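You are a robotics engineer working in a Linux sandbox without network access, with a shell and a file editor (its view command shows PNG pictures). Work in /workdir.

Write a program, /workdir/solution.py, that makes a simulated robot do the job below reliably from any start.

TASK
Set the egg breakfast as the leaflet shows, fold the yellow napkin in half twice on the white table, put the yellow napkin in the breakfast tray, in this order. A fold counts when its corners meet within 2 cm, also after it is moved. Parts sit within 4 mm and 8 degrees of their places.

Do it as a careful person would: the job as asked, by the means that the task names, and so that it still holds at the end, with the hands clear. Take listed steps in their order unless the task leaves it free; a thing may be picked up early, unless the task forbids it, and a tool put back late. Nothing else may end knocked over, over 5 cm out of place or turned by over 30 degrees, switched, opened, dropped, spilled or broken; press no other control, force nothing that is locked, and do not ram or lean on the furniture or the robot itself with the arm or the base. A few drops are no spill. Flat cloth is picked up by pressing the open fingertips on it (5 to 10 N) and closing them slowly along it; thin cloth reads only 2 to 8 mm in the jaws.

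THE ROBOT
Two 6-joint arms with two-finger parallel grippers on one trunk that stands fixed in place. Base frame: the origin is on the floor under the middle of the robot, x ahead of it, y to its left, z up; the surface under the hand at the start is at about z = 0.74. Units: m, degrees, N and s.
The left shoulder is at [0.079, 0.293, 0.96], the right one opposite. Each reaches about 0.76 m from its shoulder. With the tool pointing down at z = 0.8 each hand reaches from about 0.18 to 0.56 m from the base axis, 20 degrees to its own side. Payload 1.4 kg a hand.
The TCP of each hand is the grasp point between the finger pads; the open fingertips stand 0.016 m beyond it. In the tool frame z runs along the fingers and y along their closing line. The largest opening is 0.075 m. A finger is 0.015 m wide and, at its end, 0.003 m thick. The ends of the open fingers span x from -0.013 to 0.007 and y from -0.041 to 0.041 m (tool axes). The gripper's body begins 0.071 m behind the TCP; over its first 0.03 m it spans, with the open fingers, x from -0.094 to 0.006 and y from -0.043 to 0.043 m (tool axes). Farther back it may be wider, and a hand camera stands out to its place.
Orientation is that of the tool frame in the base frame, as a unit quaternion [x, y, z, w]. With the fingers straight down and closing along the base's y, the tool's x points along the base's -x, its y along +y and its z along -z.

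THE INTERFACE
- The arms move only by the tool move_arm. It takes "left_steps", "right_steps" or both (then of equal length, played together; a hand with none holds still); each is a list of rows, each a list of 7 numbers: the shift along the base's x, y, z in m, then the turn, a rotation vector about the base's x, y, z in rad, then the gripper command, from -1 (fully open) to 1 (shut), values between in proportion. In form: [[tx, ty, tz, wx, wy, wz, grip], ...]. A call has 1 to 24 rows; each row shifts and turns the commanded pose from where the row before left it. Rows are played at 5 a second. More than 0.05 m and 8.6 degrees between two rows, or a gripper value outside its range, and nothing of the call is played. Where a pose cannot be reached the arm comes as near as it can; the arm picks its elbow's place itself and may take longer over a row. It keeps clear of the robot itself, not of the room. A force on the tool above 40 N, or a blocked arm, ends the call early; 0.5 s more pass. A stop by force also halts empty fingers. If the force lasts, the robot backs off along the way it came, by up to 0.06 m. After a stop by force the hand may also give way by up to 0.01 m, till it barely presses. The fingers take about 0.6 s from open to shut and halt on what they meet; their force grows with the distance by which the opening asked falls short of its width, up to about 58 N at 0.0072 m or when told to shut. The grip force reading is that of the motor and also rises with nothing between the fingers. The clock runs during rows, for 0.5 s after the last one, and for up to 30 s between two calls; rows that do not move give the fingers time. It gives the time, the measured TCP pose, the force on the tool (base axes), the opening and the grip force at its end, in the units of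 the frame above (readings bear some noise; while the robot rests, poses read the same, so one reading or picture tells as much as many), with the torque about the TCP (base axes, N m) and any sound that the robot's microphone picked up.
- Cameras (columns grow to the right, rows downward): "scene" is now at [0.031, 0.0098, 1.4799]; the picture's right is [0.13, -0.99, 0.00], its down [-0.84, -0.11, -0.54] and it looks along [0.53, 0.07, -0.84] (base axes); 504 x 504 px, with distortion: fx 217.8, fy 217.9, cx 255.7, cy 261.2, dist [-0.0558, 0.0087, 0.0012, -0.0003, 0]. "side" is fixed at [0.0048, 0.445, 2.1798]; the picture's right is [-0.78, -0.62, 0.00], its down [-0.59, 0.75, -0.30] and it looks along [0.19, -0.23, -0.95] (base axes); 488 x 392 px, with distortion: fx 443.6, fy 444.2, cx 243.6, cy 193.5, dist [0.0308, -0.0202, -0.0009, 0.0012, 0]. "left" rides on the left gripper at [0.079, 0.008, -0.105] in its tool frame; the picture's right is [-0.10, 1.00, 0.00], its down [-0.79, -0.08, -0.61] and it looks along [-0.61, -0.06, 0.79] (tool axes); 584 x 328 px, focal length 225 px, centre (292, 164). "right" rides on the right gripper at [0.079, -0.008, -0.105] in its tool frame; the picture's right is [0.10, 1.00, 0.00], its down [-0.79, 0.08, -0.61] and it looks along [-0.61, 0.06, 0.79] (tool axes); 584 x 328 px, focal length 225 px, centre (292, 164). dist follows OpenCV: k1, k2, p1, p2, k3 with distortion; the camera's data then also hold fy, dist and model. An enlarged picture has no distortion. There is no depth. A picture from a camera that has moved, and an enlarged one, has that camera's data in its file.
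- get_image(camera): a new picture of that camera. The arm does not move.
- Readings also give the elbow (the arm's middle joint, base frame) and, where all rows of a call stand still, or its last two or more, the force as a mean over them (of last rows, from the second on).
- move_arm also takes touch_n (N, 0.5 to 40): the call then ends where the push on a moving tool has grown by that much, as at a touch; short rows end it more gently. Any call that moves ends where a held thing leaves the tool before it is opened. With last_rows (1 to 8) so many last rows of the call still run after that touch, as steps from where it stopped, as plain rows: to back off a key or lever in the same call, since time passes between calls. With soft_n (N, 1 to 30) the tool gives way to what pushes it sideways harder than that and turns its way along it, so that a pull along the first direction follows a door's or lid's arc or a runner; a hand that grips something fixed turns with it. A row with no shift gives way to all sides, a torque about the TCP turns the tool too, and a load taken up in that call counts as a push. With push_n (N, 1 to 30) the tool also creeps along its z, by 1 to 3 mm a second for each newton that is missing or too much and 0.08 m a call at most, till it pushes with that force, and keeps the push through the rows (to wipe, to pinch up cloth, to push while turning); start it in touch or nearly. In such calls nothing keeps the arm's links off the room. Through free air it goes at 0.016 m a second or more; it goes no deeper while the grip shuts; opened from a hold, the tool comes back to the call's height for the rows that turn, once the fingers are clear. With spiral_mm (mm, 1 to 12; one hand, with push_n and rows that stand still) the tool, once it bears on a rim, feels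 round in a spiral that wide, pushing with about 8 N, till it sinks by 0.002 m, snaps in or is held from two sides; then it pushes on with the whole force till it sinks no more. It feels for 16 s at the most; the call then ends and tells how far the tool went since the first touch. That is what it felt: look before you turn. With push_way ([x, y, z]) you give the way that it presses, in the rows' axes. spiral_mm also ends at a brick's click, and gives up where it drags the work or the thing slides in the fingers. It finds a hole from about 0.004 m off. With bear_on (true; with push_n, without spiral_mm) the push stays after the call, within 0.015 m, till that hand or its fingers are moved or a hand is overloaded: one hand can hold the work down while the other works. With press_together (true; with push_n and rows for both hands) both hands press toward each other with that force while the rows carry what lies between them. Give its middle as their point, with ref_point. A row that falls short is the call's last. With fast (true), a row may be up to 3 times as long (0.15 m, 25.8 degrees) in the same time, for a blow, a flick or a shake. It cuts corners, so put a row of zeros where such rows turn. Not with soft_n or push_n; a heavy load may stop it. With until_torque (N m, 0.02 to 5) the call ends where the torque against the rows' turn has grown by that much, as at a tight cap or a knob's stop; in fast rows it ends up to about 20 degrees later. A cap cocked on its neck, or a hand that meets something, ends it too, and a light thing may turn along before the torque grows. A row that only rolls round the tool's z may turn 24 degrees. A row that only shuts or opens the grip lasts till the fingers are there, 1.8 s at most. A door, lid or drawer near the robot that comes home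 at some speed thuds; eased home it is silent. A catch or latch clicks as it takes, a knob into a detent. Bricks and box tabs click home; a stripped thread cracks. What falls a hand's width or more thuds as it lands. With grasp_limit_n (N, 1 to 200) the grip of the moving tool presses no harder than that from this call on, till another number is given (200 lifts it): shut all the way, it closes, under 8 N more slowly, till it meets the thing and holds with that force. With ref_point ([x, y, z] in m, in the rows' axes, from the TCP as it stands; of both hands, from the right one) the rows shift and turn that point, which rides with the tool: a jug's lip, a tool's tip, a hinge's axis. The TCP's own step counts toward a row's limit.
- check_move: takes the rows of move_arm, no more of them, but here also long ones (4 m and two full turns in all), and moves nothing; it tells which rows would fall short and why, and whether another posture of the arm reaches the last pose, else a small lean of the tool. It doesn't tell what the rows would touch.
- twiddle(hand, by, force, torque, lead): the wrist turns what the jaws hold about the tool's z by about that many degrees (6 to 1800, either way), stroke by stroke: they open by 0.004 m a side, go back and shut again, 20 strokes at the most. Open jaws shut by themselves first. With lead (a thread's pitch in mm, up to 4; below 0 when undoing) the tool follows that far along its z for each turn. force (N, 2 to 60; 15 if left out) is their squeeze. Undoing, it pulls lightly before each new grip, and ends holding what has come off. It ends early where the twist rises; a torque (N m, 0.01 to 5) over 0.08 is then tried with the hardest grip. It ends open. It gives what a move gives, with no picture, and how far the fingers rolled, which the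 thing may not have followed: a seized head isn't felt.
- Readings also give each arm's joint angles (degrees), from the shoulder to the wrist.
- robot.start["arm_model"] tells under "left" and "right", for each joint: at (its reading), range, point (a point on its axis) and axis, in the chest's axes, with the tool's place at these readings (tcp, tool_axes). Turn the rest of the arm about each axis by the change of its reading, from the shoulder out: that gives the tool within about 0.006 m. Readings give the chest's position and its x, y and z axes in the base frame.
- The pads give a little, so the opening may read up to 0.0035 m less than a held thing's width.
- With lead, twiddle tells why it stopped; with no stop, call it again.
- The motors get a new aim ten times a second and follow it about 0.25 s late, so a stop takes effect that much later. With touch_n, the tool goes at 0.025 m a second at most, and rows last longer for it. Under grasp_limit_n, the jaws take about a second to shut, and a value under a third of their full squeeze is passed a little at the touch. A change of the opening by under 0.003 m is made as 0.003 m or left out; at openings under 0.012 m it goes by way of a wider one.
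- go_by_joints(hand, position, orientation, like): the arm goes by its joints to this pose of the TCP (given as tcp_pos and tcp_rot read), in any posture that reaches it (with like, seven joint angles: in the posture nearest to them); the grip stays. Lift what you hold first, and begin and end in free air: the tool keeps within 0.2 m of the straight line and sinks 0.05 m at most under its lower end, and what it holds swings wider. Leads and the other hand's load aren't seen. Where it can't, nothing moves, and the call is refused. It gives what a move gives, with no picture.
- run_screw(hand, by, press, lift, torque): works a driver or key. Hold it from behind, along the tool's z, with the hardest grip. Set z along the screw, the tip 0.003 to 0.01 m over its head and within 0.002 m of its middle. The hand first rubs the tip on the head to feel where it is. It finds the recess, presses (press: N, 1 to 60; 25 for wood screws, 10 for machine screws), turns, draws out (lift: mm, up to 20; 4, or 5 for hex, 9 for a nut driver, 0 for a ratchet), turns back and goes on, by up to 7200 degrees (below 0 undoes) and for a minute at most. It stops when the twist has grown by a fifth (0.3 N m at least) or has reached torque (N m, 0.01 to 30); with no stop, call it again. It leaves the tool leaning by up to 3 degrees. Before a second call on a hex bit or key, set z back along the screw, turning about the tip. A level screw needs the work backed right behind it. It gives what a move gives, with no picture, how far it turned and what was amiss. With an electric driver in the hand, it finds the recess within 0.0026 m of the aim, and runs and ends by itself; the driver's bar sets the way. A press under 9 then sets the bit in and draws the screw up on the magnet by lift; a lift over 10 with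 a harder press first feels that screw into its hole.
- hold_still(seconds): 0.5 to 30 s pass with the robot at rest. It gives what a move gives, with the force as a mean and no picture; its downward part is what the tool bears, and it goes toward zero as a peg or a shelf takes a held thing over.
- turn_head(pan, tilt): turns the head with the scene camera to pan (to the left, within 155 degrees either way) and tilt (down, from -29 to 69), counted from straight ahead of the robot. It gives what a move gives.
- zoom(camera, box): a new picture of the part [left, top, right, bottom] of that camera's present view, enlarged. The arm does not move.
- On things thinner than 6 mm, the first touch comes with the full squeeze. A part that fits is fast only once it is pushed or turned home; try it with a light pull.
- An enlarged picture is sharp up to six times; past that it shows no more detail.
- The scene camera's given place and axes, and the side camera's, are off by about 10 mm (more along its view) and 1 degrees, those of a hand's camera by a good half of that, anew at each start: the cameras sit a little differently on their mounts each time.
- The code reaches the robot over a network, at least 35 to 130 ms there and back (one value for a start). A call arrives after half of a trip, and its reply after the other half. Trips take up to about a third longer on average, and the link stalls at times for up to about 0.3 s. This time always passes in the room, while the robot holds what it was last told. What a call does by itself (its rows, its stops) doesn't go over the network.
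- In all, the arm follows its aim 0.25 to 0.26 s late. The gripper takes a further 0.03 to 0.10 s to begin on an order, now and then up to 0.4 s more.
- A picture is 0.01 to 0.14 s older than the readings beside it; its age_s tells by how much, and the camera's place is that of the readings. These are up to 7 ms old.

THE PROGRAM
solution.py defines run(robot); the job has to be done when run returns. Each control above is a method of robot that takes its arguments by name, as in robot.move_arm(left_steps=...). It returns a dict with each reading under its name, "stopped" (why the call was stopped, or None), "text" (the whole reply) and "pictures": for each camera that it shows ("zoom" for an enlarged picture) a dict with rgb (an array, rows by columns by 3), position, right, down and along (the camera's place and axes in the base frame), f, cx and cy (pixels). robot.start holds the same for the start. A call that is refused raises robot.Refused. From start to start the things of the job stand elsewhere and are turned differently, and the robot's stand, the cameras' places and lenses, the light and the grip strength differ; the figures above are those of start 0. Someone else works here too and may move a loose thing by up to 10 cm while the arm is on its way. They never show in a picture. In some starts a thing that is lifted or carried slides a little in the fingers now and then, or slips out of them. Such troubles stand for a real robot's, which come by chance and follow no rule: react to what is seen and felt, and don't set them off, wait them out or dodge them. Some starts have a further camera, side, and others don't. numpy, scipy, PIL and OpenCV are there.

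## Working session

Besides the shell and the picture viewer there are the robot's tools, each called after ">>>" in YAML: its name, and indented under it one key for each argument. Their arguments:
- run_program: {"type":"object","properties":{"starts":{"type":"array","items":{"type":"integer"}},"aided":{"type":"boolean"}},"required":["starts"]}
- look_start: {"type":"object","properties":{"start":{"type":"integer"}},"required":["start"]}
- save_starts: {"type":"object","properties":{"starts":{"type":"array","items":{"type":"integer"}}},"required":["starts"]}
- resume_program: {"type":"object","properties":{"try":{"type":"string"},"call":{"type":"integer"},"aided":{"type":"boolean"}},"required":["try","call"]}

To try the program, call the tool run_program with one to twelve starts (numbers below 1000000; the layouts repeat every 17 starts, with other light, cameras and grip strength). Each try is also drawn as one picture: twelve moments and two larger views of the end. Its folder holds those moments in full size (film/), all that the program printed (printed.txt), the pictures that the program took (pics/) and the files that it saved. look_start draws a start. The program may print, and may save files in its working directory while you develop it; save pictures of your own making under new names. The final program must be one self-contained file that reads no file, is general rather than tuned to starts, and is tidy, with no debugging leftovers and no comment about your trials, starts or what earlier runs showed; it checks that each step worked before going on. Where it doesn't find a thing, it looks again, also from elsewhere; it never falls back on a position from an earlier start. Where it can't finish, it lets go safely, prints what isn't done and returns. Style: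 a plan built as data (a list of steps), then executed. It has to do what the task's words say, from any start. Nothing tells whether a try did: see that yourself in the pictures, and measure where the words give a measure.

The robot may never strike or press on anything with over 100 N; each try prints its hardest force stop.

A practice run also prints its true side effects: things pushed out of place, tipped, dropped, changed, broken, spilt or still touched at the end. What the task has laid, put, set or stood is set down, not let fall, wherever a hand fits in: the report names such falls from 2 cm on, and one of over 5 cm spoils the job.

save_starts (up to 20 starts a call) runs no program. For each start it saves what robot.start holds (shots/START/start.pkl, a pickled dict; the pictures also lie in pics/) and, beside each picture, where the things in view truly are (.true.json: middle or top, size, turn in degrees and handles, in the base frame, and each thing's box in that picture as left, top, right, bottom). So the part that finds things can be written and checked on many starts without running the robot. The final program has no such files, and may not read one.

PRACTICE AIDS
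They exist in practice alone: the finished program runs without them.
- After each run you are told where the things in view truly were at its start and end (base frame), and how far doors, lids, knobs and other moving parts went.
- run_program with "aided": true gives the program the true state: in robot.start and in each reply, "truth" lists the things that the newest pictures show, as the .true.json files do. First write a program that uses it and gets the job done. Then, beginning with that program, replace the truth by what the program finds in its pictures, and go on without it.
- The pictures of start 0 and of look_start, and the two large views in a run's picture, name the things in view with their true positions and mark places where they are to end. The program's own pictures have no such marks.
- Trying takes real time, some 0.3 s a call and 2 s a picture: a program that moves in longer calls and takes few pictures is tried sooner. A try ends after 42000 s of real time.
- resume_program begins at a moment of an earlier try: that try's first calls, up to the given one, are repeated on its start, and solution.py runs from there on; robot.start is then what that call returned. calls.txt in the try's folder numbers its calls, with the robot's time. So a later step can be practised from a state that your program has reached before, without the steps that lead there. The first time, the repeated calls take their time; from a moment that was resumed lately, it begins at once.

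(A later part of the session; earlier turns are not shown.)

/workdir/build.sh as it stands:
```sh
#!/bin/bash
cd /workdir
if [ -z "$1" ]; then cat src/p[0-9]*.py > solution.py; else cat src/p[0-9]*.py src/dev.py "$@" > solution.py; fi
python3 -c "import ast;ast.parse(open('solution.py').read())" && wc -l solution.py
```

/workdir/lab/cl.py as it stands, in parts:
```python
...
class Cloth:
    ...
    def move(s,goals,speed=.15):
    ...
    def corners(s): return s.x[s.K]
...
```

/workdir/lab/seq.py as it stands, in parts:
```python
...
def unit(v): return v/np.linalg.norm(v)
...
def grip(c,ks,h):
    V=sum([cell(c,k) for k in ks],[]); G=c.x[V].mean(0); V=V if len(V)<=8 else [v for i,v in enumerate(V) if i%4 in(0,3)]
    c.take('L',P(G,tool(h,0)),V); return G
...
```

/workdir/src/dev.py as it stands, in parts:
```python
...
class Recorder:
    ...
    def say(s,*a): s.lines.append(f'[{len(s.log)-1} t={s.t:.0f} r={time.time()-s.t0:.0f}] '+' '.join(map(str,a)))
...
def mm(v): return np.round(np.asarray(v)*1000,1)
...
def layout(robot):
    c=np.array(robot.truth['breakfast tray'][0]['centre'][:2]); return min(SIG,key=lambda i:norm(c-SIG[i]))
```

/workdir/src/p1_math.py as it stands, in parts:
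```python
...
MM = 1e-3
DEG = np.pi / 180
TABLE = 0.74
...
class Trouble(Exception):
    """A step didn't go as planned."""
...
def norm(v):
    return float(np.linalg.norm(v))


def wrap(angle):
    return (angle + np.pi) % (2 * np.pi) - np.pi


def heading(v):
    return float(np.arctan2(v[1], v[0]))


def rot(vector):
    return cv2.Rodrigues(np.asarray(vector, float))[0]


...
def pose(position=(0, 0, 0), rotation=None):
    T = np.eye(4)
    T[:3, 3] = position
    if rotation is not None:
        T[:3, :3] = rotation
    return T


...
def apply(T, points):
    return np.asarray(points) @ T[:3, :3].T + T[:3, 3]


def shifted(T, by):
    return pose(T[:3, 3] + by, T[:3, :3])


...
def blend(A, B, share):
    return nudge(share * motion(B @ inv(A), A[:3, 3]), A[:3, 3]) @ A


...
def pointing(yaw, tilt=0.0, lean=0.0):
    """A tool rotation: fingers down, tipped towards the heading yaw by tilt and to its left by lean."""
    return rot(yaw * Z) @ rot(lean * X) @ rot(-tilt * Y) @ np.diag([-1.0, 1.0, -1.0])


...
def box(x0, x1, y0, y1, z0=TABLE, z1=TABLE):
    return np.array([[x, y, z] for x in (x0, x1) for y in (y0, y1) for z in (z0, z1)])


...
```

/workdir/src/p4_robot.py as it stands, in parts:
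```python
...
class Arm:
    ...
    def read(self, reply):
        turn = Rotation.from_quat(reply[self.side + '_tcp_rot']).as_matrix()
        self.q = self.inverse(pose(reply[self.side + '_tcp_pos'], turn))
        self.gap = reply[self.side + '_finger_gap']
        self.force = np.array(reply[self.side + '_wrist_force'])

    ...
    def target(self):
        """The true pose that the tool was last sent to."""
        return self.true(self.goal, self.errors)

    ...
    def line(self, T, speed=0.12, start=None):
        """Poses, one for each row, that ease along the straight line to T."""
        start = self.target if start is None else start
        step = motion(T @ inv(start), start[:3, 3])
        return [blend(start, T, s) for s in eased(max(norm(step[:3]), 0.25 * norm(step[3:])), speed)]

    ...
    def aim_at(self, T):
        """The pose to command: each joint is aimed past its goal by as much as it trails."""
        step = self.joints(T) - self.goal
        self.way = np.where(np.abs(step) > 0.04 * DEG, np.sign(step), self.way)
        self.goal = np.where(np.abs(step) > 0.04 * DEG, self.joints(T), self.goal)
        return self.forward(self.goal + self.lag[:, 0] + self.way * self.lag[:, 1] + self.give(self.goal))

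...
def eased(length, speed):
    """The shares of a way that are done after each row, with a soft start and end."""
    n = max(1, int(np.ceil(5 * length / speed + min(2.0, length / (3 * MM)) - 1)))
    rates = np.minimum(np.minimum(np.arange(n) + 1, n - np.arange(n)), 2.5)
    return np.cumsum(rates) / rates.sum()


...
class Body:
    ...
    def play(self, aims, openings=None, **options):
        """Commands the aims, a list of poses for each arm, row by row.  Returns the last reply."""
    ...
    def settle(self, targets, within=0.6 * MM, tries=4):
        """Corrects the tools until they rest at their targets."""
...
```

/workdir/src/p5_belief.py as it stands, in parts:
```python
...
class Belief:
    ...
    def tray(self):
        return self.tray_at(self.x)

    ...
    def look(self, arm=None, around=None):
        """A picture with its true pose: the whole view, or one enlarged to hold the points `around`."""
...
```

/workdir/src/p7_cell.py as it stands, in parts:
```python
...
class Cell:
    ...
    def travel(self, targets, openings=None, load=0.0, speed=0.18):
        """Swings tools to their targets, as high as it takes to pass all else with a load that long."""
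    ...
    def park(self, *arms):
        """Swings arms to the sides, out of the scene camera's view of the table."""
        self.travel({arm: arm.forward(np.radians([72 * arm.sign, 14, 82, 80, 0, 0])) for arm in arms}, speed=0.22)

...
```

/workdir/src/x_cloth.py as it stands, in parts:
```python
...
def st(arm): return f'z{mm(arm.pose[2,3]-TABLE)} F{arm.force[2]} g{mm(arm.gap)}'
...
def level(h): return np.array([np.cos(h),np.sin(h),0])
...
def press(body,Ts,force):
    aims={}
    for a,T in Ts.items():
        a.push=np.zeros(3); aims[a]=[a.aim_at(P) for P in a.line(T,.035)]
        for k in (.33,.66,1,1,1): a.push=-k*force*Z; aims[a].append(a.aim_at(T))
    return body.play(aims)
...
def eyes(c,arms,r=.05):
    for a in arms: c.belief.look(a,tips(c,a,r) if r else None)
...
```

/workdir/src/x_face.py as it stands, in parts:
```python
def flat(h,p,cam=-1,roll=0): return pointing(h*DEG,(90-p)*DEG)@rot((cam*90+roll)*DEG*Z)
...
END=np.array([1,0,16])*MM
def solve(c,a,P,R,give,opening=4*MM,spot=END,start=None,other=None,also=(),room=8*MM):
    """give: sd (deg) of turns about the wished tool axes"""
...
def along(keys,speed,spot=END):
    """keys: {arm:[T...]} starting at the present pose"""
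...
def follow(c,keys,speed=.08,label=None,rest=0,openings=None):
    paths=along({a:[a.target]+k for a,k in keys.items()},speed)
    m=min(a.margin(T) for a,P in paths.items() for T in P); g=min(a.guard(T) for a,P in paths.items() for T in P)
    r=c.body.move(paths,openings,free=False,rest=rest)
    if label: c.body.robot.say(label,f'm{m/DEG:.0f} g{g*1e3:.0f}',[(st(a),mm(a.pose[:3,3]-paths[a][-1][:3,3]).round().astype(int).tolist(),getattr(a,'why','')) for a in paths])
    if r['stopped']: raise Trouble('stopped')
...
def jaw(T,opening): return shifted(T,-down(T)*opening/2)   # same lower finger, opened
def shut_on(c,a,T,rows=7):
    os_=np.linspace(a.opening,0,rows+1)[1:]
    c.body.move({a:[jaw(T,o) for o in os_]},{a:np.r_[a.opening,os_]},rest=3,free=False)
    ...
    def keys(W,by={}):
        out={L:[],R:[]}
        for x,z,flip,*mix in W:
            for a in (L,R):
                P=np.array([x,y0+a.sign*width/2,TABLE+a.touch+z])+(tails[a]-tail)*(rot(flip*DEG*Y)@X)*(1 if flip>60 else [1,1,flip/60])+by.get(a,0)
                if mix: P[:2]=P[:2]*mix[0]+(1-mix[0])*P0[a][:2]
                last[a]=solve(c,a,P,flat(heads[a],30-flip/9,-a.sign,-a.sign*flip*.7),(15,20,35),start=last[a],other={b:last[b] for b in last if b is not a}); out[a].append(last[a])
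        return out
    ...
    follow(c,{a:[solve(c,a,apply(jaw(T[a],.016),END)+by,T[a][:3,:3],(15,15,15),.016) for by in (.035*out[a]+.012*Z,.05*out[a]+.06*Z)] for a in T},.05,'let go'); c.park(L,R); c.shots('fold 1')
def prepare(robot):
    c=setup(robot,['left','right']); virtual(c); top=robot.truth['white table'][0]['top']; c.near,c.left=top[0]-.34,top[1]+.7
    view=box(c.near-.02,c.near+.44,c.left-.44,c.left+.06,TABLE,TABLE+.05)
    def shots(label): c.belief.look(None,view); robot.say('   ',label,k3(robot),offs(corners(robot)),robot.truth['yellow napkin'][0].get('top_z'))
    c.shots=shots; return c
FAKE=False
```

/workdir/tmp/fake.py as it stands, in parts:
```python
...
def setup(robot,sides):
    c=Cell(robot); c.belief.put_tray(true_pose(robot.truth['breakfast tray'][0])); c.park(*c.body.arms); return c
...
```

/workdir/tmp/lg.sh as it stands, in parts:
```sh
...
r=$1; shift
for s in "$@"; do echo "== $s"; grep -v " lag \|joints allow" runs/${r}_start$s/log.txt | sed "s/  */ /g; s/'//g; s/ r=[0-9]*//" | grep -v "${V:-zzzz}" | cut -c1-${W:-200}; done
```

View /workdir/tmp/m.png

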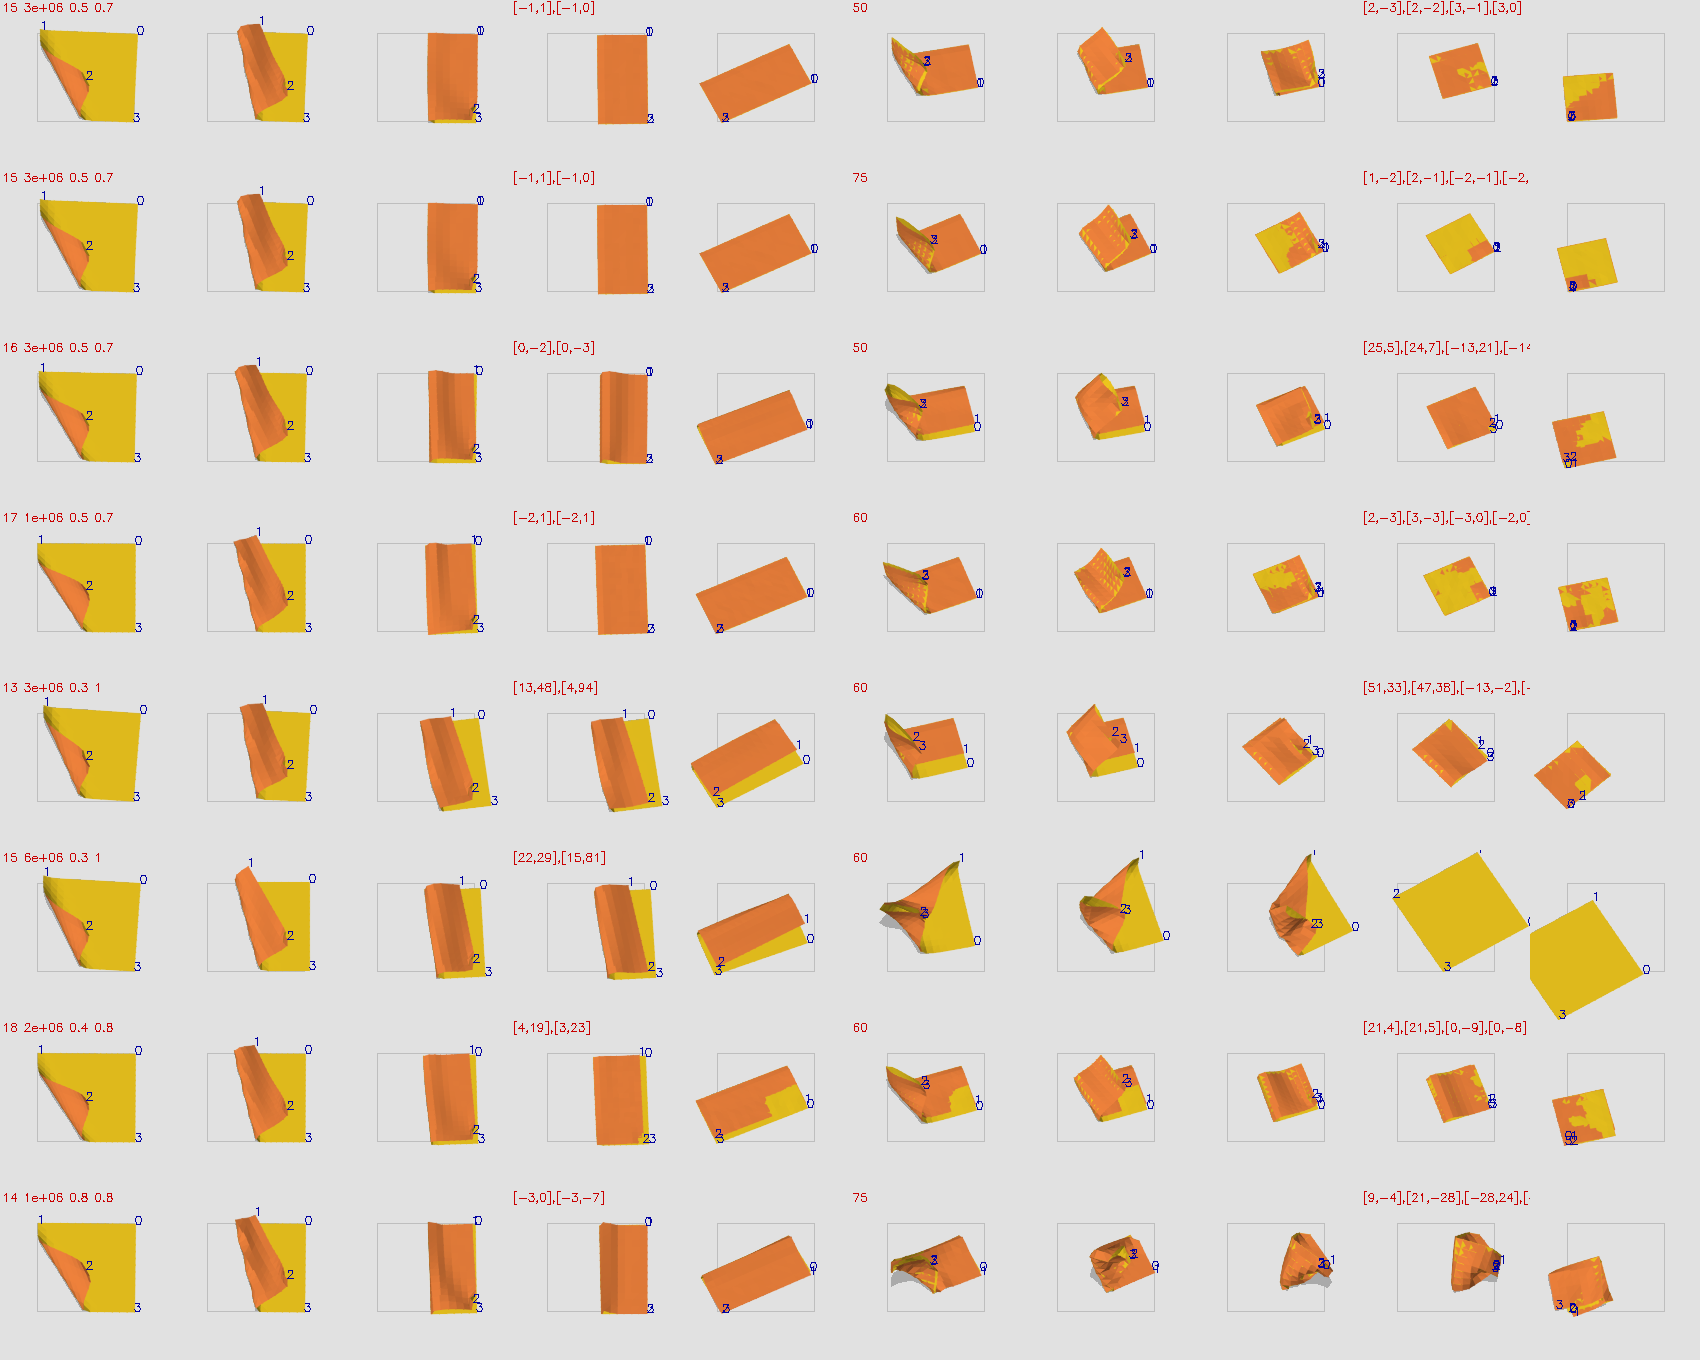

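```bash
cd /workdir && cat src/p7_cell.py src/dev.py tmp/fake.py; sed -n 1,118p src/p1_math.py | grep -A3 "^def " | grep -v "^--" | grep "^def\|\"\"\""
```

```text
# ---------------------------------------------------------------- the work cell

SAFE = TABLE + 0.14


class Thing:
    """A shape at a pose."""

    def __init__(self, shape, T):
        self.shape, self.pose = shape, T

    def distance(self, points):
        return self.shape.distance(apply(inv(self.pose), points))


class Cell:
    """The robot together with what it knows of itself and of the tray."""

    def __init__(self, robot):
        self.body = Body(robot)
        self.belief = Belief(self.body)
        self.things = []
        self.near, self.left = 0.0, 1.0

    def clearance(self, arm, T, opening, without=(), touching=False):
        """How far an arm with its tool at T stays from the table, the tray and the things.

        With `touching`, the fingers may touch the table and the tray's floor.
        """
        centres, radii = arm.spheres(T, opening)
        wall, floor = TRAY.distances(apply(inv(self.belief.tray), centres))
        floor = np.minimum(floor, outside(centres, [self.near, -2, 0], [2, self.left, TABLE]))
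        if touching:
            floor[-2 * len(arm.FINGER):] = 1
        gaps = [wall, floor] + [thing.distance(centres) for thing in self.things if thing not in without]
        return float((np.min(gaps, axis=0) - radii).min())

    def apart(self, poses, opening=OPEN):
        """How far the arms stay from each other; one with no pose given stays where it is."""
        (a, ra), (b, rb) = (arm.spheres(poses[arm] if arm in poses else arm.target, opening) for arm in self.body.arms)
        return float((np.linalg.norm(a[:, None] - b, axis=2) - ra[:, None] - rb).min())

    def travel(self, targets, openings=None, load=0.0, speed=0.18):
        """Swings tools to their targets, as high as it takes to pass all else with a load that long."""
        paths = {}
        for arm, T in targets.items():
            if arm.margin(T) < 0:
                raise Trouble(f'the {arm.side} arm cannot reach there')

            def room(P):
                return min(self.clearance(arm, shifted(P, -load * Z), OPEN), arm.guard(P), self.apart({arm: P}))

            wanted = min(30 * MM, room(arm.target) - MM, room(T) - MM)
            options = [arm.sweep(T, speed, rise * DEG) for rise in (0, 6, 13, 22, 35)]
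            paths[arm] = max(options, key=lambda path: min(wanted, *map(room, path)))
        return self.body.move(paths, openings and {arm: [opening] for arm, opening in openings.items()}, rest=1)

    def park(self, *arms):
        """Swings arms to the sides, out of the scene camera's view of the table."""
        self.travel({arm: arm.forward(np.radians([72 * arm.sign, 14, 82, 80, 0, 0])) for arm in arms}, speed=0.22)

    def tray_view(self, arm, turn, tilt, lean, distance):
        """A reachable pose, clear of the table, from which the hand's camera has the tray in view."""
        centre = self.belief.tray[:3, 3]
        outward = unit((centre - arm.base) * [1, 1, 0])
        R = pointing(heading(outward) + turn * DEG, tilt * DEG, lean * DEG)
        position = centre - R @ (arm.mount[:3, 3] + distance * unit([-0.35, 0, 1]))
        position[2] = max(position[2], SAFE)
        for back in np.arange(0, 0.4, 0.02):
            T = pose(position - back * outward, R)
            if arm.margin(T) > 4 * DEG:
                return T
        return None

    def calibrate(self, arm, views):
        body, belief, good = self.body, self.belief, 0
        for view in views:
            T = self.tray_view(arm, *view)
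            if T is None:
                continue
            self.travel({arm: T})
            picture = belief.look(arm)
            belief.see_fingers(arm, picture)
            fit = belief.see_tray(arm, [picture], 40 * MM if good == 0 else 15 * MM)
            good += fit is not None
        return good

# ---- development only
import pickle, time, traceback, base64, zlib
np.set_printoptions(precision=2,suppress=True,linewidth=220,legacy='1.25')
def strip(r):
    return {a:(b if a!='pictures' else {c:{x:y for x,y in d.items() if x!='rgb'} for c,d in b.items()}) for a,b in r.items() if a!='text'}
class Recorder:
    def __init__(s,robot):
        s.robot=robot; s.start=robot.start; s.Refused=robot.Refused; s.log=[('start',{},strip(robot.start))]; s.truth={}; s.lines=[]; s.t=0; s.t0=time.time(); s.note(robot.start)
    def note(s,r):
        s.t=r.get('t',s.t)
        if 'truth' in r:
            s.seen=r['truth']
            for n in {t['name'] for t in r['truth']}: s.truth[n]=[t for t in r['truth'] if t['name']==n]
    def __getattr__(s,name):
        def call(**k):
            r=getattr(s.robot,name)(**k); s.log.append((name,k,dict(strip(r),text=r.get('text','')[:3000]))); s.note(r)
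            odd=[l for l in r.get('text','').split('\n') if l.strip() and not l.startswith(('t:','left_','right_','chest','head','truth','picture','zoom','scene')) and 'joints allow' not in l]
            if odd and name not in ('zoom','get_image'): s.say('!!',name,' | '.join(odd)[:300])
            return r
        return call
    def say(s,*a): s.lines.append(f'[{len(s.log)-1} t={s.t:.0f} r={time.time()-s.t0:.0f}] '+' '.join(map(str,a)))
def recorded(fn):
    def run(robot):
        rec=Recorder(robot)
        try: fn(rec)
        except Exception: print(traceback.format_exc()[-1500:])
        finally: pickle.dump(rec.log,open('log.pkl','wb')); open('log.txt','w').write('\n'.join(rec.lines)+'\n')
    return run
def mm(v): return np.round(np.asarray(v)*1000,1)
def true_pose(t): return pose([t['centre'][0],t['centre'][1],TABLE],rot(t['yaw']*DEG*Z))
SIG={0: [0.46, -0.02], 1: [0.444, -0.028], 2: [0.522, -0.155], 3: [0.502, -0.083], 4: [0.393, -0.063], 5: [0.479, -0.115], 6: [0.467, -0.162], 7: [0.455, -0.119], 8: [0.491, -0.028], 9: [0.526, -0.123], 10: [0.525, -0.217], 11: [0.406, -0.057], 12: [0.461, -0.113], 13: [0.41, -0.108], 14: [0.477, -0.071], 15: [0.404, -0.137], 16: [0.495, -0.242]}
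def layout(robot):
    c=np.array(robot.truth['breakfast tray'][0]['centre'][:2]); return min(SIG,key=lambda i:norm(c-SIG[i]))
# dry run with a fake robot: ideal kinematics, no pictures
import sys
exec(open('src/off.py').read()); exec(open('src/dev.py').read()); exec(open('src/x_cloth.py').read()); exec(open('src/x_face.py').read()); exec(open(sys.argv[1]).read())
import os
class Fake:
    class Refused(Exception): pass
    def __init__(s,i):
        s.start=pickle.load(open(f'shots/{i}/start.pkl','rb')); tr=json.load(open(f'shots/{i}/pics/000_scene.true.json')); s.start['truth']=tr if isinstance(tr,list) else tr['things']
        s.T={a:pose(s.start[a+'_tcp_pos'],Rotation.from_quat(s.start[a+'_tcp_rot']).as_matrix()) for a in ('left','right')}; s.t=0
    def move_arm(s,left_steps=(),right_steps=(),**k):
        r=dict(stopped=None,text='')
        for a,rows in (('left',left_steps),('right',right_steps)):
            for w in rows: s.T[a]=nudge(np.array(w[:6]),s.T[a][:3,3])@s.T[a]
            r.update({a+'_tcp_pos':s.T[a][:3,3],a+'_tcp_rot':Rotation.from_matrix(s.T[a][:3,:3]).as_quat(),a+'_finger_gap':.002,a+'_wrist_force':[0,0,0],a+'_gripper_force':0})
        s.t+=.2*max(len(left_steps),len(right_steps))+.5; r['t']=s.t
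        return r
def setup(robot,sides):
    c=Cell(robot); c.belief.put_tray(true_pose(robot.truth['breakfast tray'][0])); c.park(*c.body.arms); return c
def shot(*a): pass
Arm.give=lambda s,q:np.zeros(6)
Belief.look=lambda *a:None
FAKE=True
Arm.learn=lambda s,b:None
Arm.FRICTION=Arm.FRICTION*1e-3
for i in map(int,sys.argv[2:]):
    f=Fake(i); os.chdir('tmp'); run(f); os.chdir('..'); print(i,open('tmp/log.txt').read()[-int(os.environ.get('N',300)):])
def unit(v):
def norm(v):
def wrap(angle):
def heading(v):
def rot(vector):
def rotvec(matrix):
def pose(position=(0, 0, 0), rotation=None):
def inv(T):
def apply(T, points):
def shifted(T, by):
def nudge(x, pivot):
    """The motion that turns by x[3:] about the pivot and then shifts by x[:3]."""
def motion(T, pivot):
    """The inverse of nudge."""
def blend(A, B, share):
def spread(shift, turn):
    """The covariance of a pose from its standard deviations."""
def pointing(yaw, tilt=0.0, lean=0.0):
    """A tool rotation: fingers down, tipped towards the heading yaw by tilt and to its left by lean."""
def segment(a, b, n):
    """Points along a straight edge, each with the step to the next."""
def circle(centre, radius, n):
    """Points and steps round a level circle, anticlockwise."""
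def backwards(edges):
def box(x0, x1, y0, y1, z0=TABLE, z1=TABLE):
def outside(points, low, high):
    """The signed distances of points from a box."""
```

```bash
cd /workdir && cat > src/x_cone.py <<'E'
def flatv(v): return np.r_[v[:2],0]
def trail(centre,gyration,path):
    """centre and turn of a sheet that a fingertip draws along the path"""
    r=(path[0]-centre)[:2]; turn=0; out=[]
    for a,b in zip(path,path[1:]):
        u=(b-a)[:2]; w=(r[0]*u[1]-r[1]*u[0])/(gyration**2+r@r); turn+=w
        r=np.array([r[0]*np.cos(w)-r[1]*np.sin(w),r[0]*np.sin(w)+r[1]*np.cos(w)]); out.append(turn)
    return np.array(out)
def plan_drag(c,Q,goal,turn,spots):
    """Q: outline, Q[0] the leading corner"""
    centre=Q.mean(0); g=np.linspace(.05,.95,10); pts=np.array([Q[0]+s*(Q[1]-Q[0])+t*(Q[3]-Q[0]) for s in g for t in g]); gy=np.linalg.norm(pts-centre,axis=1).mean(); best=None
    s=np.linspace(0,1,25)[:,None]
    for p in spots:
      for bulge in (0,-.08,.08,-.16,.16,-.24):
        w=turn
        for _ in range(2):
            q=goal+rot(w*Z)@(p-Q[0]); path=p+s*(q-p)+4*s*(1-s)*bulge*np.cross(q-p,Z); ws=trail(centre,gy,path); w=ws[-1]
        J=((w-turn)/(4*DEG))**2+(bulge/.12)**2+(max(0,path[:,1].max()-c.left+.013)/.002)**2+(max(0,max(c.near+.02,.265)-path[:,0].min())/.005)**2+(max(0,.06-(p-centre)@unit(q-p)*(norm(q-p)<.2)-.06*(norm(q-p)>=.2))/.03)**2+(max(0,np.linalg.norm(path-[.06,.3,TABLE],axis=1).max()-.48)/.02)**2
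        if best is None or J<best[0]: best=J,path,w,bulge
    return best
def drag(c,a,path,force=8):
    body=c.body; by=flatv(path[-1]-path[0]); P=lambda T,i,z=0:(shifted(T,flatv(path[i]-path[0])+z*Z),4*MM)
    T=solve(c,a,np.r_[path[0][:2],TABLE],pointing(0),(15,15,90),also=[lambda T:P(T,-1),lambda T:P(T,12),lambda T:P(T,-1,.06),lambda T:P(T,0,.05)],room=12*MM); why=a.why
    c.travel({a:shifted(T,.06*Z)},{a:0.}); low=shifted(T,.022*Z); body.move({a:a.line(low,.07)},rest=1); body.settle({a:low},1.*MM,2)
    T=shifted(T,getattr(a,'touch',0)*Z); press(body,{a:T},force); s0=st(a); p0=a.pose[:3,3]
    a.touch=apply(a.pose,END)[2]-TABLE; T=shifted(T,(a.pose[2,3]-T[2,3])*Z)
    d=np.r_[0,np.cumsum(np.linalg.norm(np.diff(path,axis=0),axis=1))]; e=eased(d[-1],.06)*d[-1]; pts=np.array([np.interp(e,d,k) for k in (path-path[0]).T]).T; aims=[]; last=np.zeros(3)
    for p in pts:
        a.push=-force*Z+.4*force*unit(flatv(p-last)); last=p; aims.append(a.aim_at(shifted(T,flatv(p))))
    mid=[]
    for part in np.array_split(np.array(aims+aims[-1:]*2),1+len(aims)//14):
        body.play({a:list(part)}); mid.append(st(a))
    body.robot.say('dragged',why,s0,mid,'touch',mm(a.touch),'wanted',mm(by[:2]),'got',mm((a.pose[:3,3]-p0)[:2]))
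    a.touch=apply(a.pose,END)[2]-TABLE
    a.push=np.zeros(3); U=shifted(T,a.pose[:3,3]-T[:3,3]); body.move({a:[shifted(U,z*Z) for z in (.001,.004,.01,.025,.045,.06)]},free=False)
def outline(K,n):
    """the ideal outline after n folds, leading corner first, anticlockwise"""
    if n==0: return K[[2,3,0,1]]
    if n==1:
        S,F=K[[2,3]].mean(0),K[[0,1]].mean(0); w=.172*np.cross(Z,unit(flatv(F-S))); return np.array([S,F,F+w,S+w])
def bring(c,a,Q,goal_x,edge_heading,n):
    Q=np.c_[Q[:,:2],np.full(4,TABLE)]; e,f=unit(Q[1]-Q[0]),unit(Q[3]-Q[0]); turn=wrap(edge_heading*DEG-heading(e))
    spots=[Q[0]+s*e+t*f for s in((.05,.08,.11,.14) if n==0 else (.045,.06,.08)) for t in(np.arange(.03,.32,.02) if n==0 else (.025,.04,.06))]
    J,path,w,b=plan_drag(c,Q,np.array([goal_x,c.left+.032,TABLE]),turn,spots)
    c.body.robot.say('plan',f'J{J:.1f} turn {turn/DEG:.0f} {w/DEG:.0f} bulge {b}',mm(path[0]-Q[0]),mm(path[0]),mm(path[-1])); drag(c,a,path)
    return apply(pose(path[-1],rot(w*Z))@pose(-path[0]),Q)
def take(c,a,corner,bisector,depth=.032):
    t=a.touch-1.5*MM; h=np.clip(bisector,-65,-45); way=level((h+bisector)/2*DEG); depth=min(depth,(corner[1]-c.left-.004)/-way[1]); tip=np.r_[(corner+depth*way)[:2],TABLE+t+3*MM]
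    T=solve(c,a,tip,flat(h,25),(15,25,10),also=[lambda T:(jaw(shifted(T,[0,.045,-.028]),.06),.06),lambda T:(jaw(shifted(T,[0,.045,.026]),.06),.06)]); why=a.why
    back=-unit(flatv(T[:3,2])); K=lambda out,z:jaw(shifted(T,out*MM*back+z*MM*Z),.06)
    c.travel({a:K(50,30)},{a:.06}); c.body.move(along({a:[a.target,K(50,-25)]},.08),rest=1); c.body.settle({a:K(50,-25)},1.5*MM,2); eyes(c,[a],0)
    follow(c,{a:[K(15,-25),K(11,-8),K(5,2),K(0,4)]},.05,'scooped'); eyes(c,[a],0)
    T=shifted(T,4*MM*Z); shut_on(c,a,T,5); c.body.robot.say('taken',why,st(a),'tip-corner',mm(apply(a.pose,END)-corner)); eyes(c,[a],0)
    if a.gap<.3*MM or a.gap>12*MM: raise Trouble('no grip')
    return T
def cone(c,a,A,target,beta,k,z1,alpha,slack,lead=1.3,speed=.09,looks=(6,9,11)):
    robot=c.body.robot; T0=a.target; G=apply(a.pose,END); B=target(); e=unit(flatv(A-B)); f=np.cross(e,Z); b=beta*DEG
    along_,inward=(A-G)@e,(G-A)@f; floor=TABLE+a.touch-1.5*MM; G=np.r_[G[:2],floor]
    R0=T0[:3,:3]; level0=flat(heading(R0[:,2])/DEG,0); R1=rot(alpha*DEG*f)@level0; last=T0; keys=[]
    end=lambda B:np.r_[(B+(along_+slack)*e+inward*f)[:2],floor]
    E=E0=end(B); robot.say('cone','along',mm(along_),'inward',mm(inward),'yaw',round(heading(f)/DEG))
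    for i in range(1,13):
        ph=i*np.pi/12; u=i/12; M=(G+E0)/2; r=norm(G-E0)/2; rho=r*(1-k*np.sin(ph))
        p=M+rho*(np.sin(ph)*np.cos(b)*f+np.cos(ph)*e+np.sin(ph)*np.sin(b)*Z)+(E-E0)*(1 if i>10 else .6); p[2]=max(p[2],floor+z1)
        R=blend(pose(rotation=R0),pose(rotation=R1),min(1,u*lead))[:3,:3]
        last=solve(c,a,p,R,(15,25,20),start=last,room=10*MM); keys.append(last)
        if i in looks or i==12:
            follow(c,{a:keys},speed,f'arc {i}',rest=i==12); keys=[]; c.shots(f'arc {i}')
            if i>8: eyes(c,[a],0); E=E0+np.clip(end(target())-E0,-.04,.04)*(not FAKE)
    return e
def let(c,a,way,opening=.022):
    T=a.target; c.body.grip(a,opening,2); eyes(c,[a],0); back=-T[:3,2]
    follow(c,{a:[solve(c,a,apply(T,END)+by,T[:3,:3],(15,15,15),opening) for by in (.02*back+.008*way,.04*back+.015*Z+.012*way,.05*back+.07*Z)]},.05,'let go',rest=2); eyes(c,[a],0)
def carry(c,a,corner,bisector,side=.172):
    robot=c.body.robot; tray=c.belief.tray; bed=apply(tray,[0,-.057,.006]); T0=a.target; G=apply(a.pose,END); inset=(G-corner)@level(bisector*DEG)
    h=min((wrap(heading(tray[:3,0])+(45+90*k)*DEG) for k in range(4)),key=lambda h:abs(h+45*DEG)); d=level(h); length=side*2**.5-inset
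    bed=bed+(a.touch-1.5*MM)*Z; far=bed+side*.707*d; hh=heading(T0[:3,2])/DEG-bisector+h/DEG; last=T0; keys=[]
    def go(W,label,speed=.09):
        nonlocal last; keys=[]
        for P,p in W: last=solve(c,a,P,flat(hh,p),(15,25,15),start=last,room=12*MM); keys.append(last)
        follow(c,{a:keys},speed,label,rest=1); c.shots(label); eyes(c,[a],0)
    top=far-.05*d+(length+.03)*Z
    go([(G+.04*Z+.005*d,27),(G+.13*Z+.04*d,35),(G+(length+.03)*Z+.11*d,45)],'lifted')
    go([((G+.11*d)*[.5,.5,0]+top*[.5,.5,1],45),(top,45)],'over',.12)
    go([(far-.055*d+(length-.03)*Z,45),(far-.1*d+(length-.075)*Z,45)],'touched',.07)
    go([(far-.17*d+.065*Z,45),(far-(length-.008)*d+.022*Z,55),(far-(length-.004)*d+.012*Z,65)],'laid',.07)
    let(c,a,-d*0)
    robot.say('bed',mm(bed),'stack wanted',mm(bed-side*.707*d))
E
cat > src/e15.py <<'E'
@recorded
def run(robot):
    V={0:(50,.1,.012,110,.004),4:(50,.1,.025,110,.008),6:(35,.05,.012,110,.004),9:(65,.1,.012,110,.004),10:(50,.1,.012,130,.002),13:(50,.2,.012,110,.004),14:(50,.03,.012,95,.004),8:(42,.1,.012,120,-.006),
       2:(50,.1,.012,110,.004),16:(58,.06,.012,110,.004)}[layout(robot)]
    robot.say('variant',V); c=prepare(robot,['left']); L,R=c.body.arms; now=lambda:corners(robot)
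    x=max(c.near+.045,.345 if c.left<.38 else .32)
    Q=bring(c,L,outline(now(),0),max(x,min(now()[2,0],x+.03)),-95,0); c.shots('brought'); eyes(c,[L],0)
    if not FAKE: Q=outline(now(),0)
    take(c,L,Q[0],heading(Q[2]-Q[0])/DEG); e=cone(c,L,Q[0],lambda:Q[1] if FAKE else now()[3],*V); let(c,L,e); c.park(L); c.shots('FOLD 1')
    K=now() if not FAKE else Q[[2,2,1,1]]
    if max(norm(K[2]-K[3]),norm(K[0]-K[1]))>.06: return
    Q=bring(c,L,outline(K,1),x+.02,-90,1); c.shots('brought'); eyes(c,[L],0)
    if not FAKE: Q=outline(now(),1)
    take(c,L,Q[0],heading(Q[1]-Q[0])/DEG+45); e=cone(c,L,Q[0],lambda:Q[1] if FAKE else now()[[0,1]].mean(0),V[0]+10,*V[1:]); let(c,L,e); c.park(L); c.shots('FOLD 2')
    K=now() if not FAKE else Q[[1,1,1,1]]
    if np.ptp(K,axis=0).max()>.06: return
    S=K.mean(0); f=np.cross(e,Z); Q=np.array([S,S+.172*f,S+.172*(e+f),S+.168*e])
    Q=bring(c,L,Q,x+.01,-100,2); c.shots('brought'); eyes(c,[L],0); S=Q[0] if FAKE else now().mean(0)
    bis=heading(Q[2]-Q[0])/DEG; take(c,L,S,bis); carry(c,L,S,bis); c.park(L); c.belief.look(None,apply(c.belief.tray,box(-.145,.145,-.2,.2,0,.02))); c.shots('DONE')
E
python3 - <<'E'
s=open('src/x_face.py').read().replace("def prepare(robot):\n    c=setup(robot,['left','right'])","def prepare(robot,sides=('left','right')):\n    c=setup(robot,sides)"); open('src/x_face.py','w').write(s)
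s=open('tmp/fake.py').read().replace("exec(open(sys.argv[1]).read())","exec(open('src/x_cone.py').read()); exec(open(sys.argv[1]).read())"); open('tmp/fake.py','w').write(s)
E
time N=9000 python3 tmp/fake.py src/e15.py 4 16 | grep -v "^\[[^]]*\]     " | sed "s/'//g; s/ r=[0-9]*//" | cut -c1-210
```

```text
4 [0 t=0] variant (50, 0.1, 0.025, 110, 0.008)
[2 t=6] plan J0.2 turn -11 -12 bulge 0 [220.7 -83.6   0. ] [430.7 328.4 740. ] [519.1 365.4 740. ]
[6 t=17] dragged [l h0 p90 x[0, 0, 0] m45 g160 c87 a480 J0] z16.0 F0 g2.0 [z16.0 F0 g2.0] touch -0.0 wanted [88.5 37. ] got [88.5 37. ]
[10 t=26] scooped m18 g55 [(z39.4 F0 g2.0, [0, 0, 0], [l h-49 p25 x[0, 0, 0] m26 g59 c50 a480 J0])]
[11 t=28] taken [l h-49 p25 x[0, 0, 0] m26 g59 c50 a480 J0] z12.2 F0 g2.0 tip-corner [ 20.8 -24.3   5.5]
[11 t=28] cone along 22.3 inward 22.9 yaw -5
[12 t=31] arc 6 m24 g58 [(z113.6 F0 g2.0, [0, 0, 0], [l h-13 p48 x[0, 0, 0] m24 g82 c126 a480 J0])]
[13 t=33] arc 9 m15 g42 [(z84.6 F0 g2.0, [0, 0, 0], [l h12 p42 x[0, 0, 0] m15 g42 c88 a420 J0])]
[14 t=35] arc 11 m14 g12 [(z40.6 F0 g2.0, [0, 0, 0], [l h19 p54 x[4, 13, 6] m25 g12 c78 a363 J0])]
[15 t=37] arc 12 m26 g9 [(z38.3 F0 g2.0, [0, 0, 0], [l h30 p66 x[8, 25, 13] m33 g12 c82 a361 J2])]
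[17 t=41] let go m33 g13 [(z153.8 F0 g2.0, [0, 0, 0], [l h30 p66 x[0, 0, 0] m39 g87 c143 a350 J0])]
[18 t=46] plan J5.5 turn -85 -80 bulge -0.24 [62.1 19.4  0. ] [349.8 162.6 740. ] [371.2 435.  740. ]
[23 t=62] dragged [l h0 p90 x[0, 0, 0] m53 g80 c87 a444 J0] z16.0 F0 g2.0 [z16.0 F0 g2.0, z16.0 F0 g2.0] touch -0.0 wanted [ 21.4 272.4] got [ 21.4 272.4]
[27 t=71] scooped m22 g64 [(z39.4 F0 g2.0, [0, 0, 0], [l h-45 p25 x[0, 0, 0] m23 g64 c44 a480 J0])]
[28 t=73] taken [l h-45 p25 x[0, 0, 0] m23 g64 c44 a480 J0] z12.2 F0 g2.0 tip-corner [ 23.6 -21.7   5.5]
[28 t=73] cone along 23.6 inward 21.7 yaw 5
[29 t=76] arc 6 m24 g65 [(z130.8 F0 g2.0, [0, 0, 0], [l h-6 p53 x[0, 0, 0] m38 g127 c155 a480 J0])]
[30 t=78] arc 9 m36 g104 [(z97.6 F0 g2.0, [0, 0, 0], [l h25 p47 x[0, 0, 0] m38 g104 c114 a451 J0])]
[31 t=80] arc 11 m37 g74 [(z43.9 F0 g2.0, [0, 0, 0], [l h27 p46 x[0, 0, 0] m37 g74 c59 a392 J0])]
[32 t=81] arc 12 m35 g56 [(z35.6 F0 g2.0, [0, 0, 0], [l h27 p46 x[0, 0, 0] m35 g56 c51 a369 J0])]
[34 t=86] let go m33 g30 [(z141.5 F0 g2.0, [0, 0, 0], [l h27 p46 x[0, 0, 0] m42 g57 c128 a339 J0])]
[35 t=91] plan J0.0 turn -105 -104 bulge 0 [57.7 30.   0. ] [429.2 163.7 740. ] [344.8 428.7 740. ]
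[40 t=106] dragged [l h0 p90 x[0, 0, 0] m42 g159 c87 a479 J0] z16.0 F0 g2.0 [z15.9 F0 g2.0, z15.9 F0 g2.0] touch -0.0 wanted [-84.5 265. ] got [-84.3 265.1]
[44 t=115] scooped m16 g63 [(z39.4 F0 g2.0, [0, 0, 0], [l h-52 p26 x[-1, -2, 0] m25 g68 c53 a480 J0])]
[45 t=117] taken [l h-52 p26 x[-1, -2, 0] m25 g68 c53 a480 J0] z12.4 F0 g2.0 tip-corner [ 18.6 -26.    5.4]
[46 t=121] lifted m25 g48 [(z258.0 F0 g2.0, [0, 0, 0], [l h-45 p45 x[0, 0, 0] m25 g194 c204 a480 J0])]
[47 t=126] over m23 g170 [(z257.0 F0 g2.0, [0, 0, 0], [l h-45 p45 x[0, 0, 0] m23 g203 c204 a221 J0])]
[48 t=128] touched m23 g107 [(z152.0 F0 g2.0, [0, 0, 0], [l h-45 p45 x[0, 0, 0] m23 g107 c149 a205 J0])]
[49 t=132] laid m18 g12 [(z31.0 F0 g2.0, [0, 0, 0], [l h-57 p67 x[-2, 5, 0] m25 g12 c19 a250 J0])]
[51 t=136] let go m25 g15 [(z146.9 F0 g2.0, [0, 0, 0], [l h-57 p67 x[0, 0, 0] m26 g62 c108 a253 J0])]
[51 t=136] bed [336.  -61.  744.4] stack wanted [253.1  27.9 744.4]

16 [0 t=0] variant (58, 0.06, 0.012, 110, 0.004)
[2 t=7] plan J1.0 turn 4 1 bulge 0 [ 186.2 -168.6    0. ] [507.2 143.4 740. ] [534.4 177.  740. ]
[6 t=18] dragged [l h2 p87 x[0, -3, 2] m29 g229 c87 a470 J0] z16.0 F0 g2.0 [z16.0 F0 g2.0] touch -0.0 wanted [27.2 33.6] got [27.3 33.8]
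[10 t=27] scooped m21 g17 [(z39.4 F0 g2.0, [0, 0, 0], [l h-52 p25 x[0, 0, 0] m21 g37 c61 a480 J0])]
[11 t=29] taken [l h-52 p25 x[0, 0, 0] m21 g37 c61 a480 J0] z12.2 F0 g2.0 tip-corner [ 19.6 -25.2   5.4]
[11 t=29] cone along 22.2 inward 22.9 yaw -8
[12 t=33] arc 6 m22 g41 [(z130.9 F0 g2.0, [0, 0, 0], [l h-16 p48 x[0, 0, 0] m30 g95 c143 a452 J0])]
[13 t=35] arc 9 m31 g46 [(z96.2 F0 g2.0, [0, 0, 0], [l h9 p42 x[0, 0, 0] m44 g46 c102 a278 J0])]
[14 t=36] arc 11 m42 g12 [(z43.4 F0 g2.0, [0, 0, 0], [l h14 p48 x[2, 7, 3] m46 g12 c83 a220 J0])]
[15 t=38] arc 12 m49 g10 [(z25.1 F0 g2.0, [0, 0, 0], [l h28 p63 x[5, 24, 6] m50 g12 c78 a237 J1])]
[17 t=42] let go m27 g11 [(z139.6 F0 g2.0, [0, 0, 0], [l h28 p63 x[0, 0, 0] m27 g84 c149 a221 J0])]
[19 t=49] plan J4.0 turn -82 -76 bulge -0.16 [62.9 16.3  0. ] [359.9  13.3 740. ] [397.4 285.7 740. ]
[25 t=66] dragged [l h0 p90 x[0, 0, 0] m39 g90 c87 a320 J0] z16.0 F0 g2.0 [z15.9 F0 g2.0, z16.0 F0 g2.0] touch -0.0 wanted [ 37.6 272.4] got [ 37.6 272.4]
[29 t=74] scooped m21 g34 [(z39.4 F0 g2.0, [0, 0, 0], [l h-45 p25 x[0, 0, 0] m23 g57 c46 a480 J0])]
[30 t=76] taken [l h-45 p25 x[0, 0, 0] m23 g57 c46 a480 J0] z12.2 F0 g2.0 tip-corner [ 23.8 -21.4   5.5]
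[30 t=76] cone along 23.8 inward 21.4 yaw 6
[31 t=80] arc 6 m25 g61 [(z146.6 F0 g2.0, [0, 0, 0], [l h-5 p54 x[0, 0, 0] m47 g149 c173 a455 J0])]
[32 t=82] arc 9 m47 g127 [(z107.9 F0 g2.0, [0, 0, 0], [l h27 p48 x[0, 0, 0] m47 g127 c127 a345 J0])]
[33 t=83] arc 11 m44 g103 [(z47.2 F0 g2.0, [0, 0, 0], [l h29 p47 x[0, 0, 0] m44 g103 c65 a295 J0])]
[34 t=85] arc 12 m44 g89 [(z22.7 F0 g2.0, [0, 0, 0], [l h29 p47 x[0, 0, 0] m44 g89 c41 a277 J0])]
[36 t=89] let go m30 g63 [(z129.2 F0 g2.0, [0, 0, 0], [l h29 p47 x[0, 0, 0] m30 g75 c135 a247 J0])]
[38 t=95] plan J0.0 turn -106 -106 bulge 0 [42.2 29.5  0. ] [445.6  13.8 740. ] [371.4 293.2 740. ]
[44 t=112] dragged [l h0 p90 x[0, 0, 0] m20 g175 c87 a372 J0] z16.0 F0 g2.0 [z16.0 F0 g2.0, z16.0 F0 g2.0] touch -0.0 wanted [-74.2 279.4] got [-74.2 279.4]
[48 t=121] scooped m21 g29 [(z39.4 F0 g2.0, [0, 0, 0], [l h-55 p25 x[0, 0, 0] m21 g47 c62 a480 J0])]
[49 t=123] taken [l h-55 p25 x[0, 0, 0] m21 g47 c62 a480 J0] z12.1 F0 g2.0 tip-corner [ 18.1 -26.3   5.4]
[50 t=127] lifted m21 g46 [(z258.0 F0 g2.0, [0, 0, 0], [l h-47 p45 x[0, 0, 0] m47 g205 c235 a480 J0])]
[52 t=133] over m8 g207 [(z253.9 F0 g2.0, [0, 0, 0], [l h-48 p30 x[15, 0, 0] m8 g244 c215 a223 J1])]
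[53 t=135] touched m8 g176 [(z152.0 F0 g2.0, [0, 0, 0], [l h-47 p45 x[0, 0, 0] m21 g176 c149 a193 J0])]
[54 t=139] laid m20 g82 [(z31.0 F0 g2.0, [0, 0, 0], [l h-47 p65 x[0, 0, 0] m20 g90 c21 a180 J0])]
[56 t=143] let go m20 g90 [(z146.3 F0 g2.0, [0, 0, 0], [l h-47 p65 x[0, 0, 0] m20 g144 c106 a161 J0])]
[56 t=143] bed [ 438.  -240.   744.5] stack wanted [ 355.1 -151.1  744.5]

real	0m29.364s
user	0m29.102s
sys	0m0.105s
```

```bash
cd /workdir && ./build.sh src/x_cloth.py src/x_face.py src/x_cone.py src/e15.py
```

```text
1225 solution.py
```

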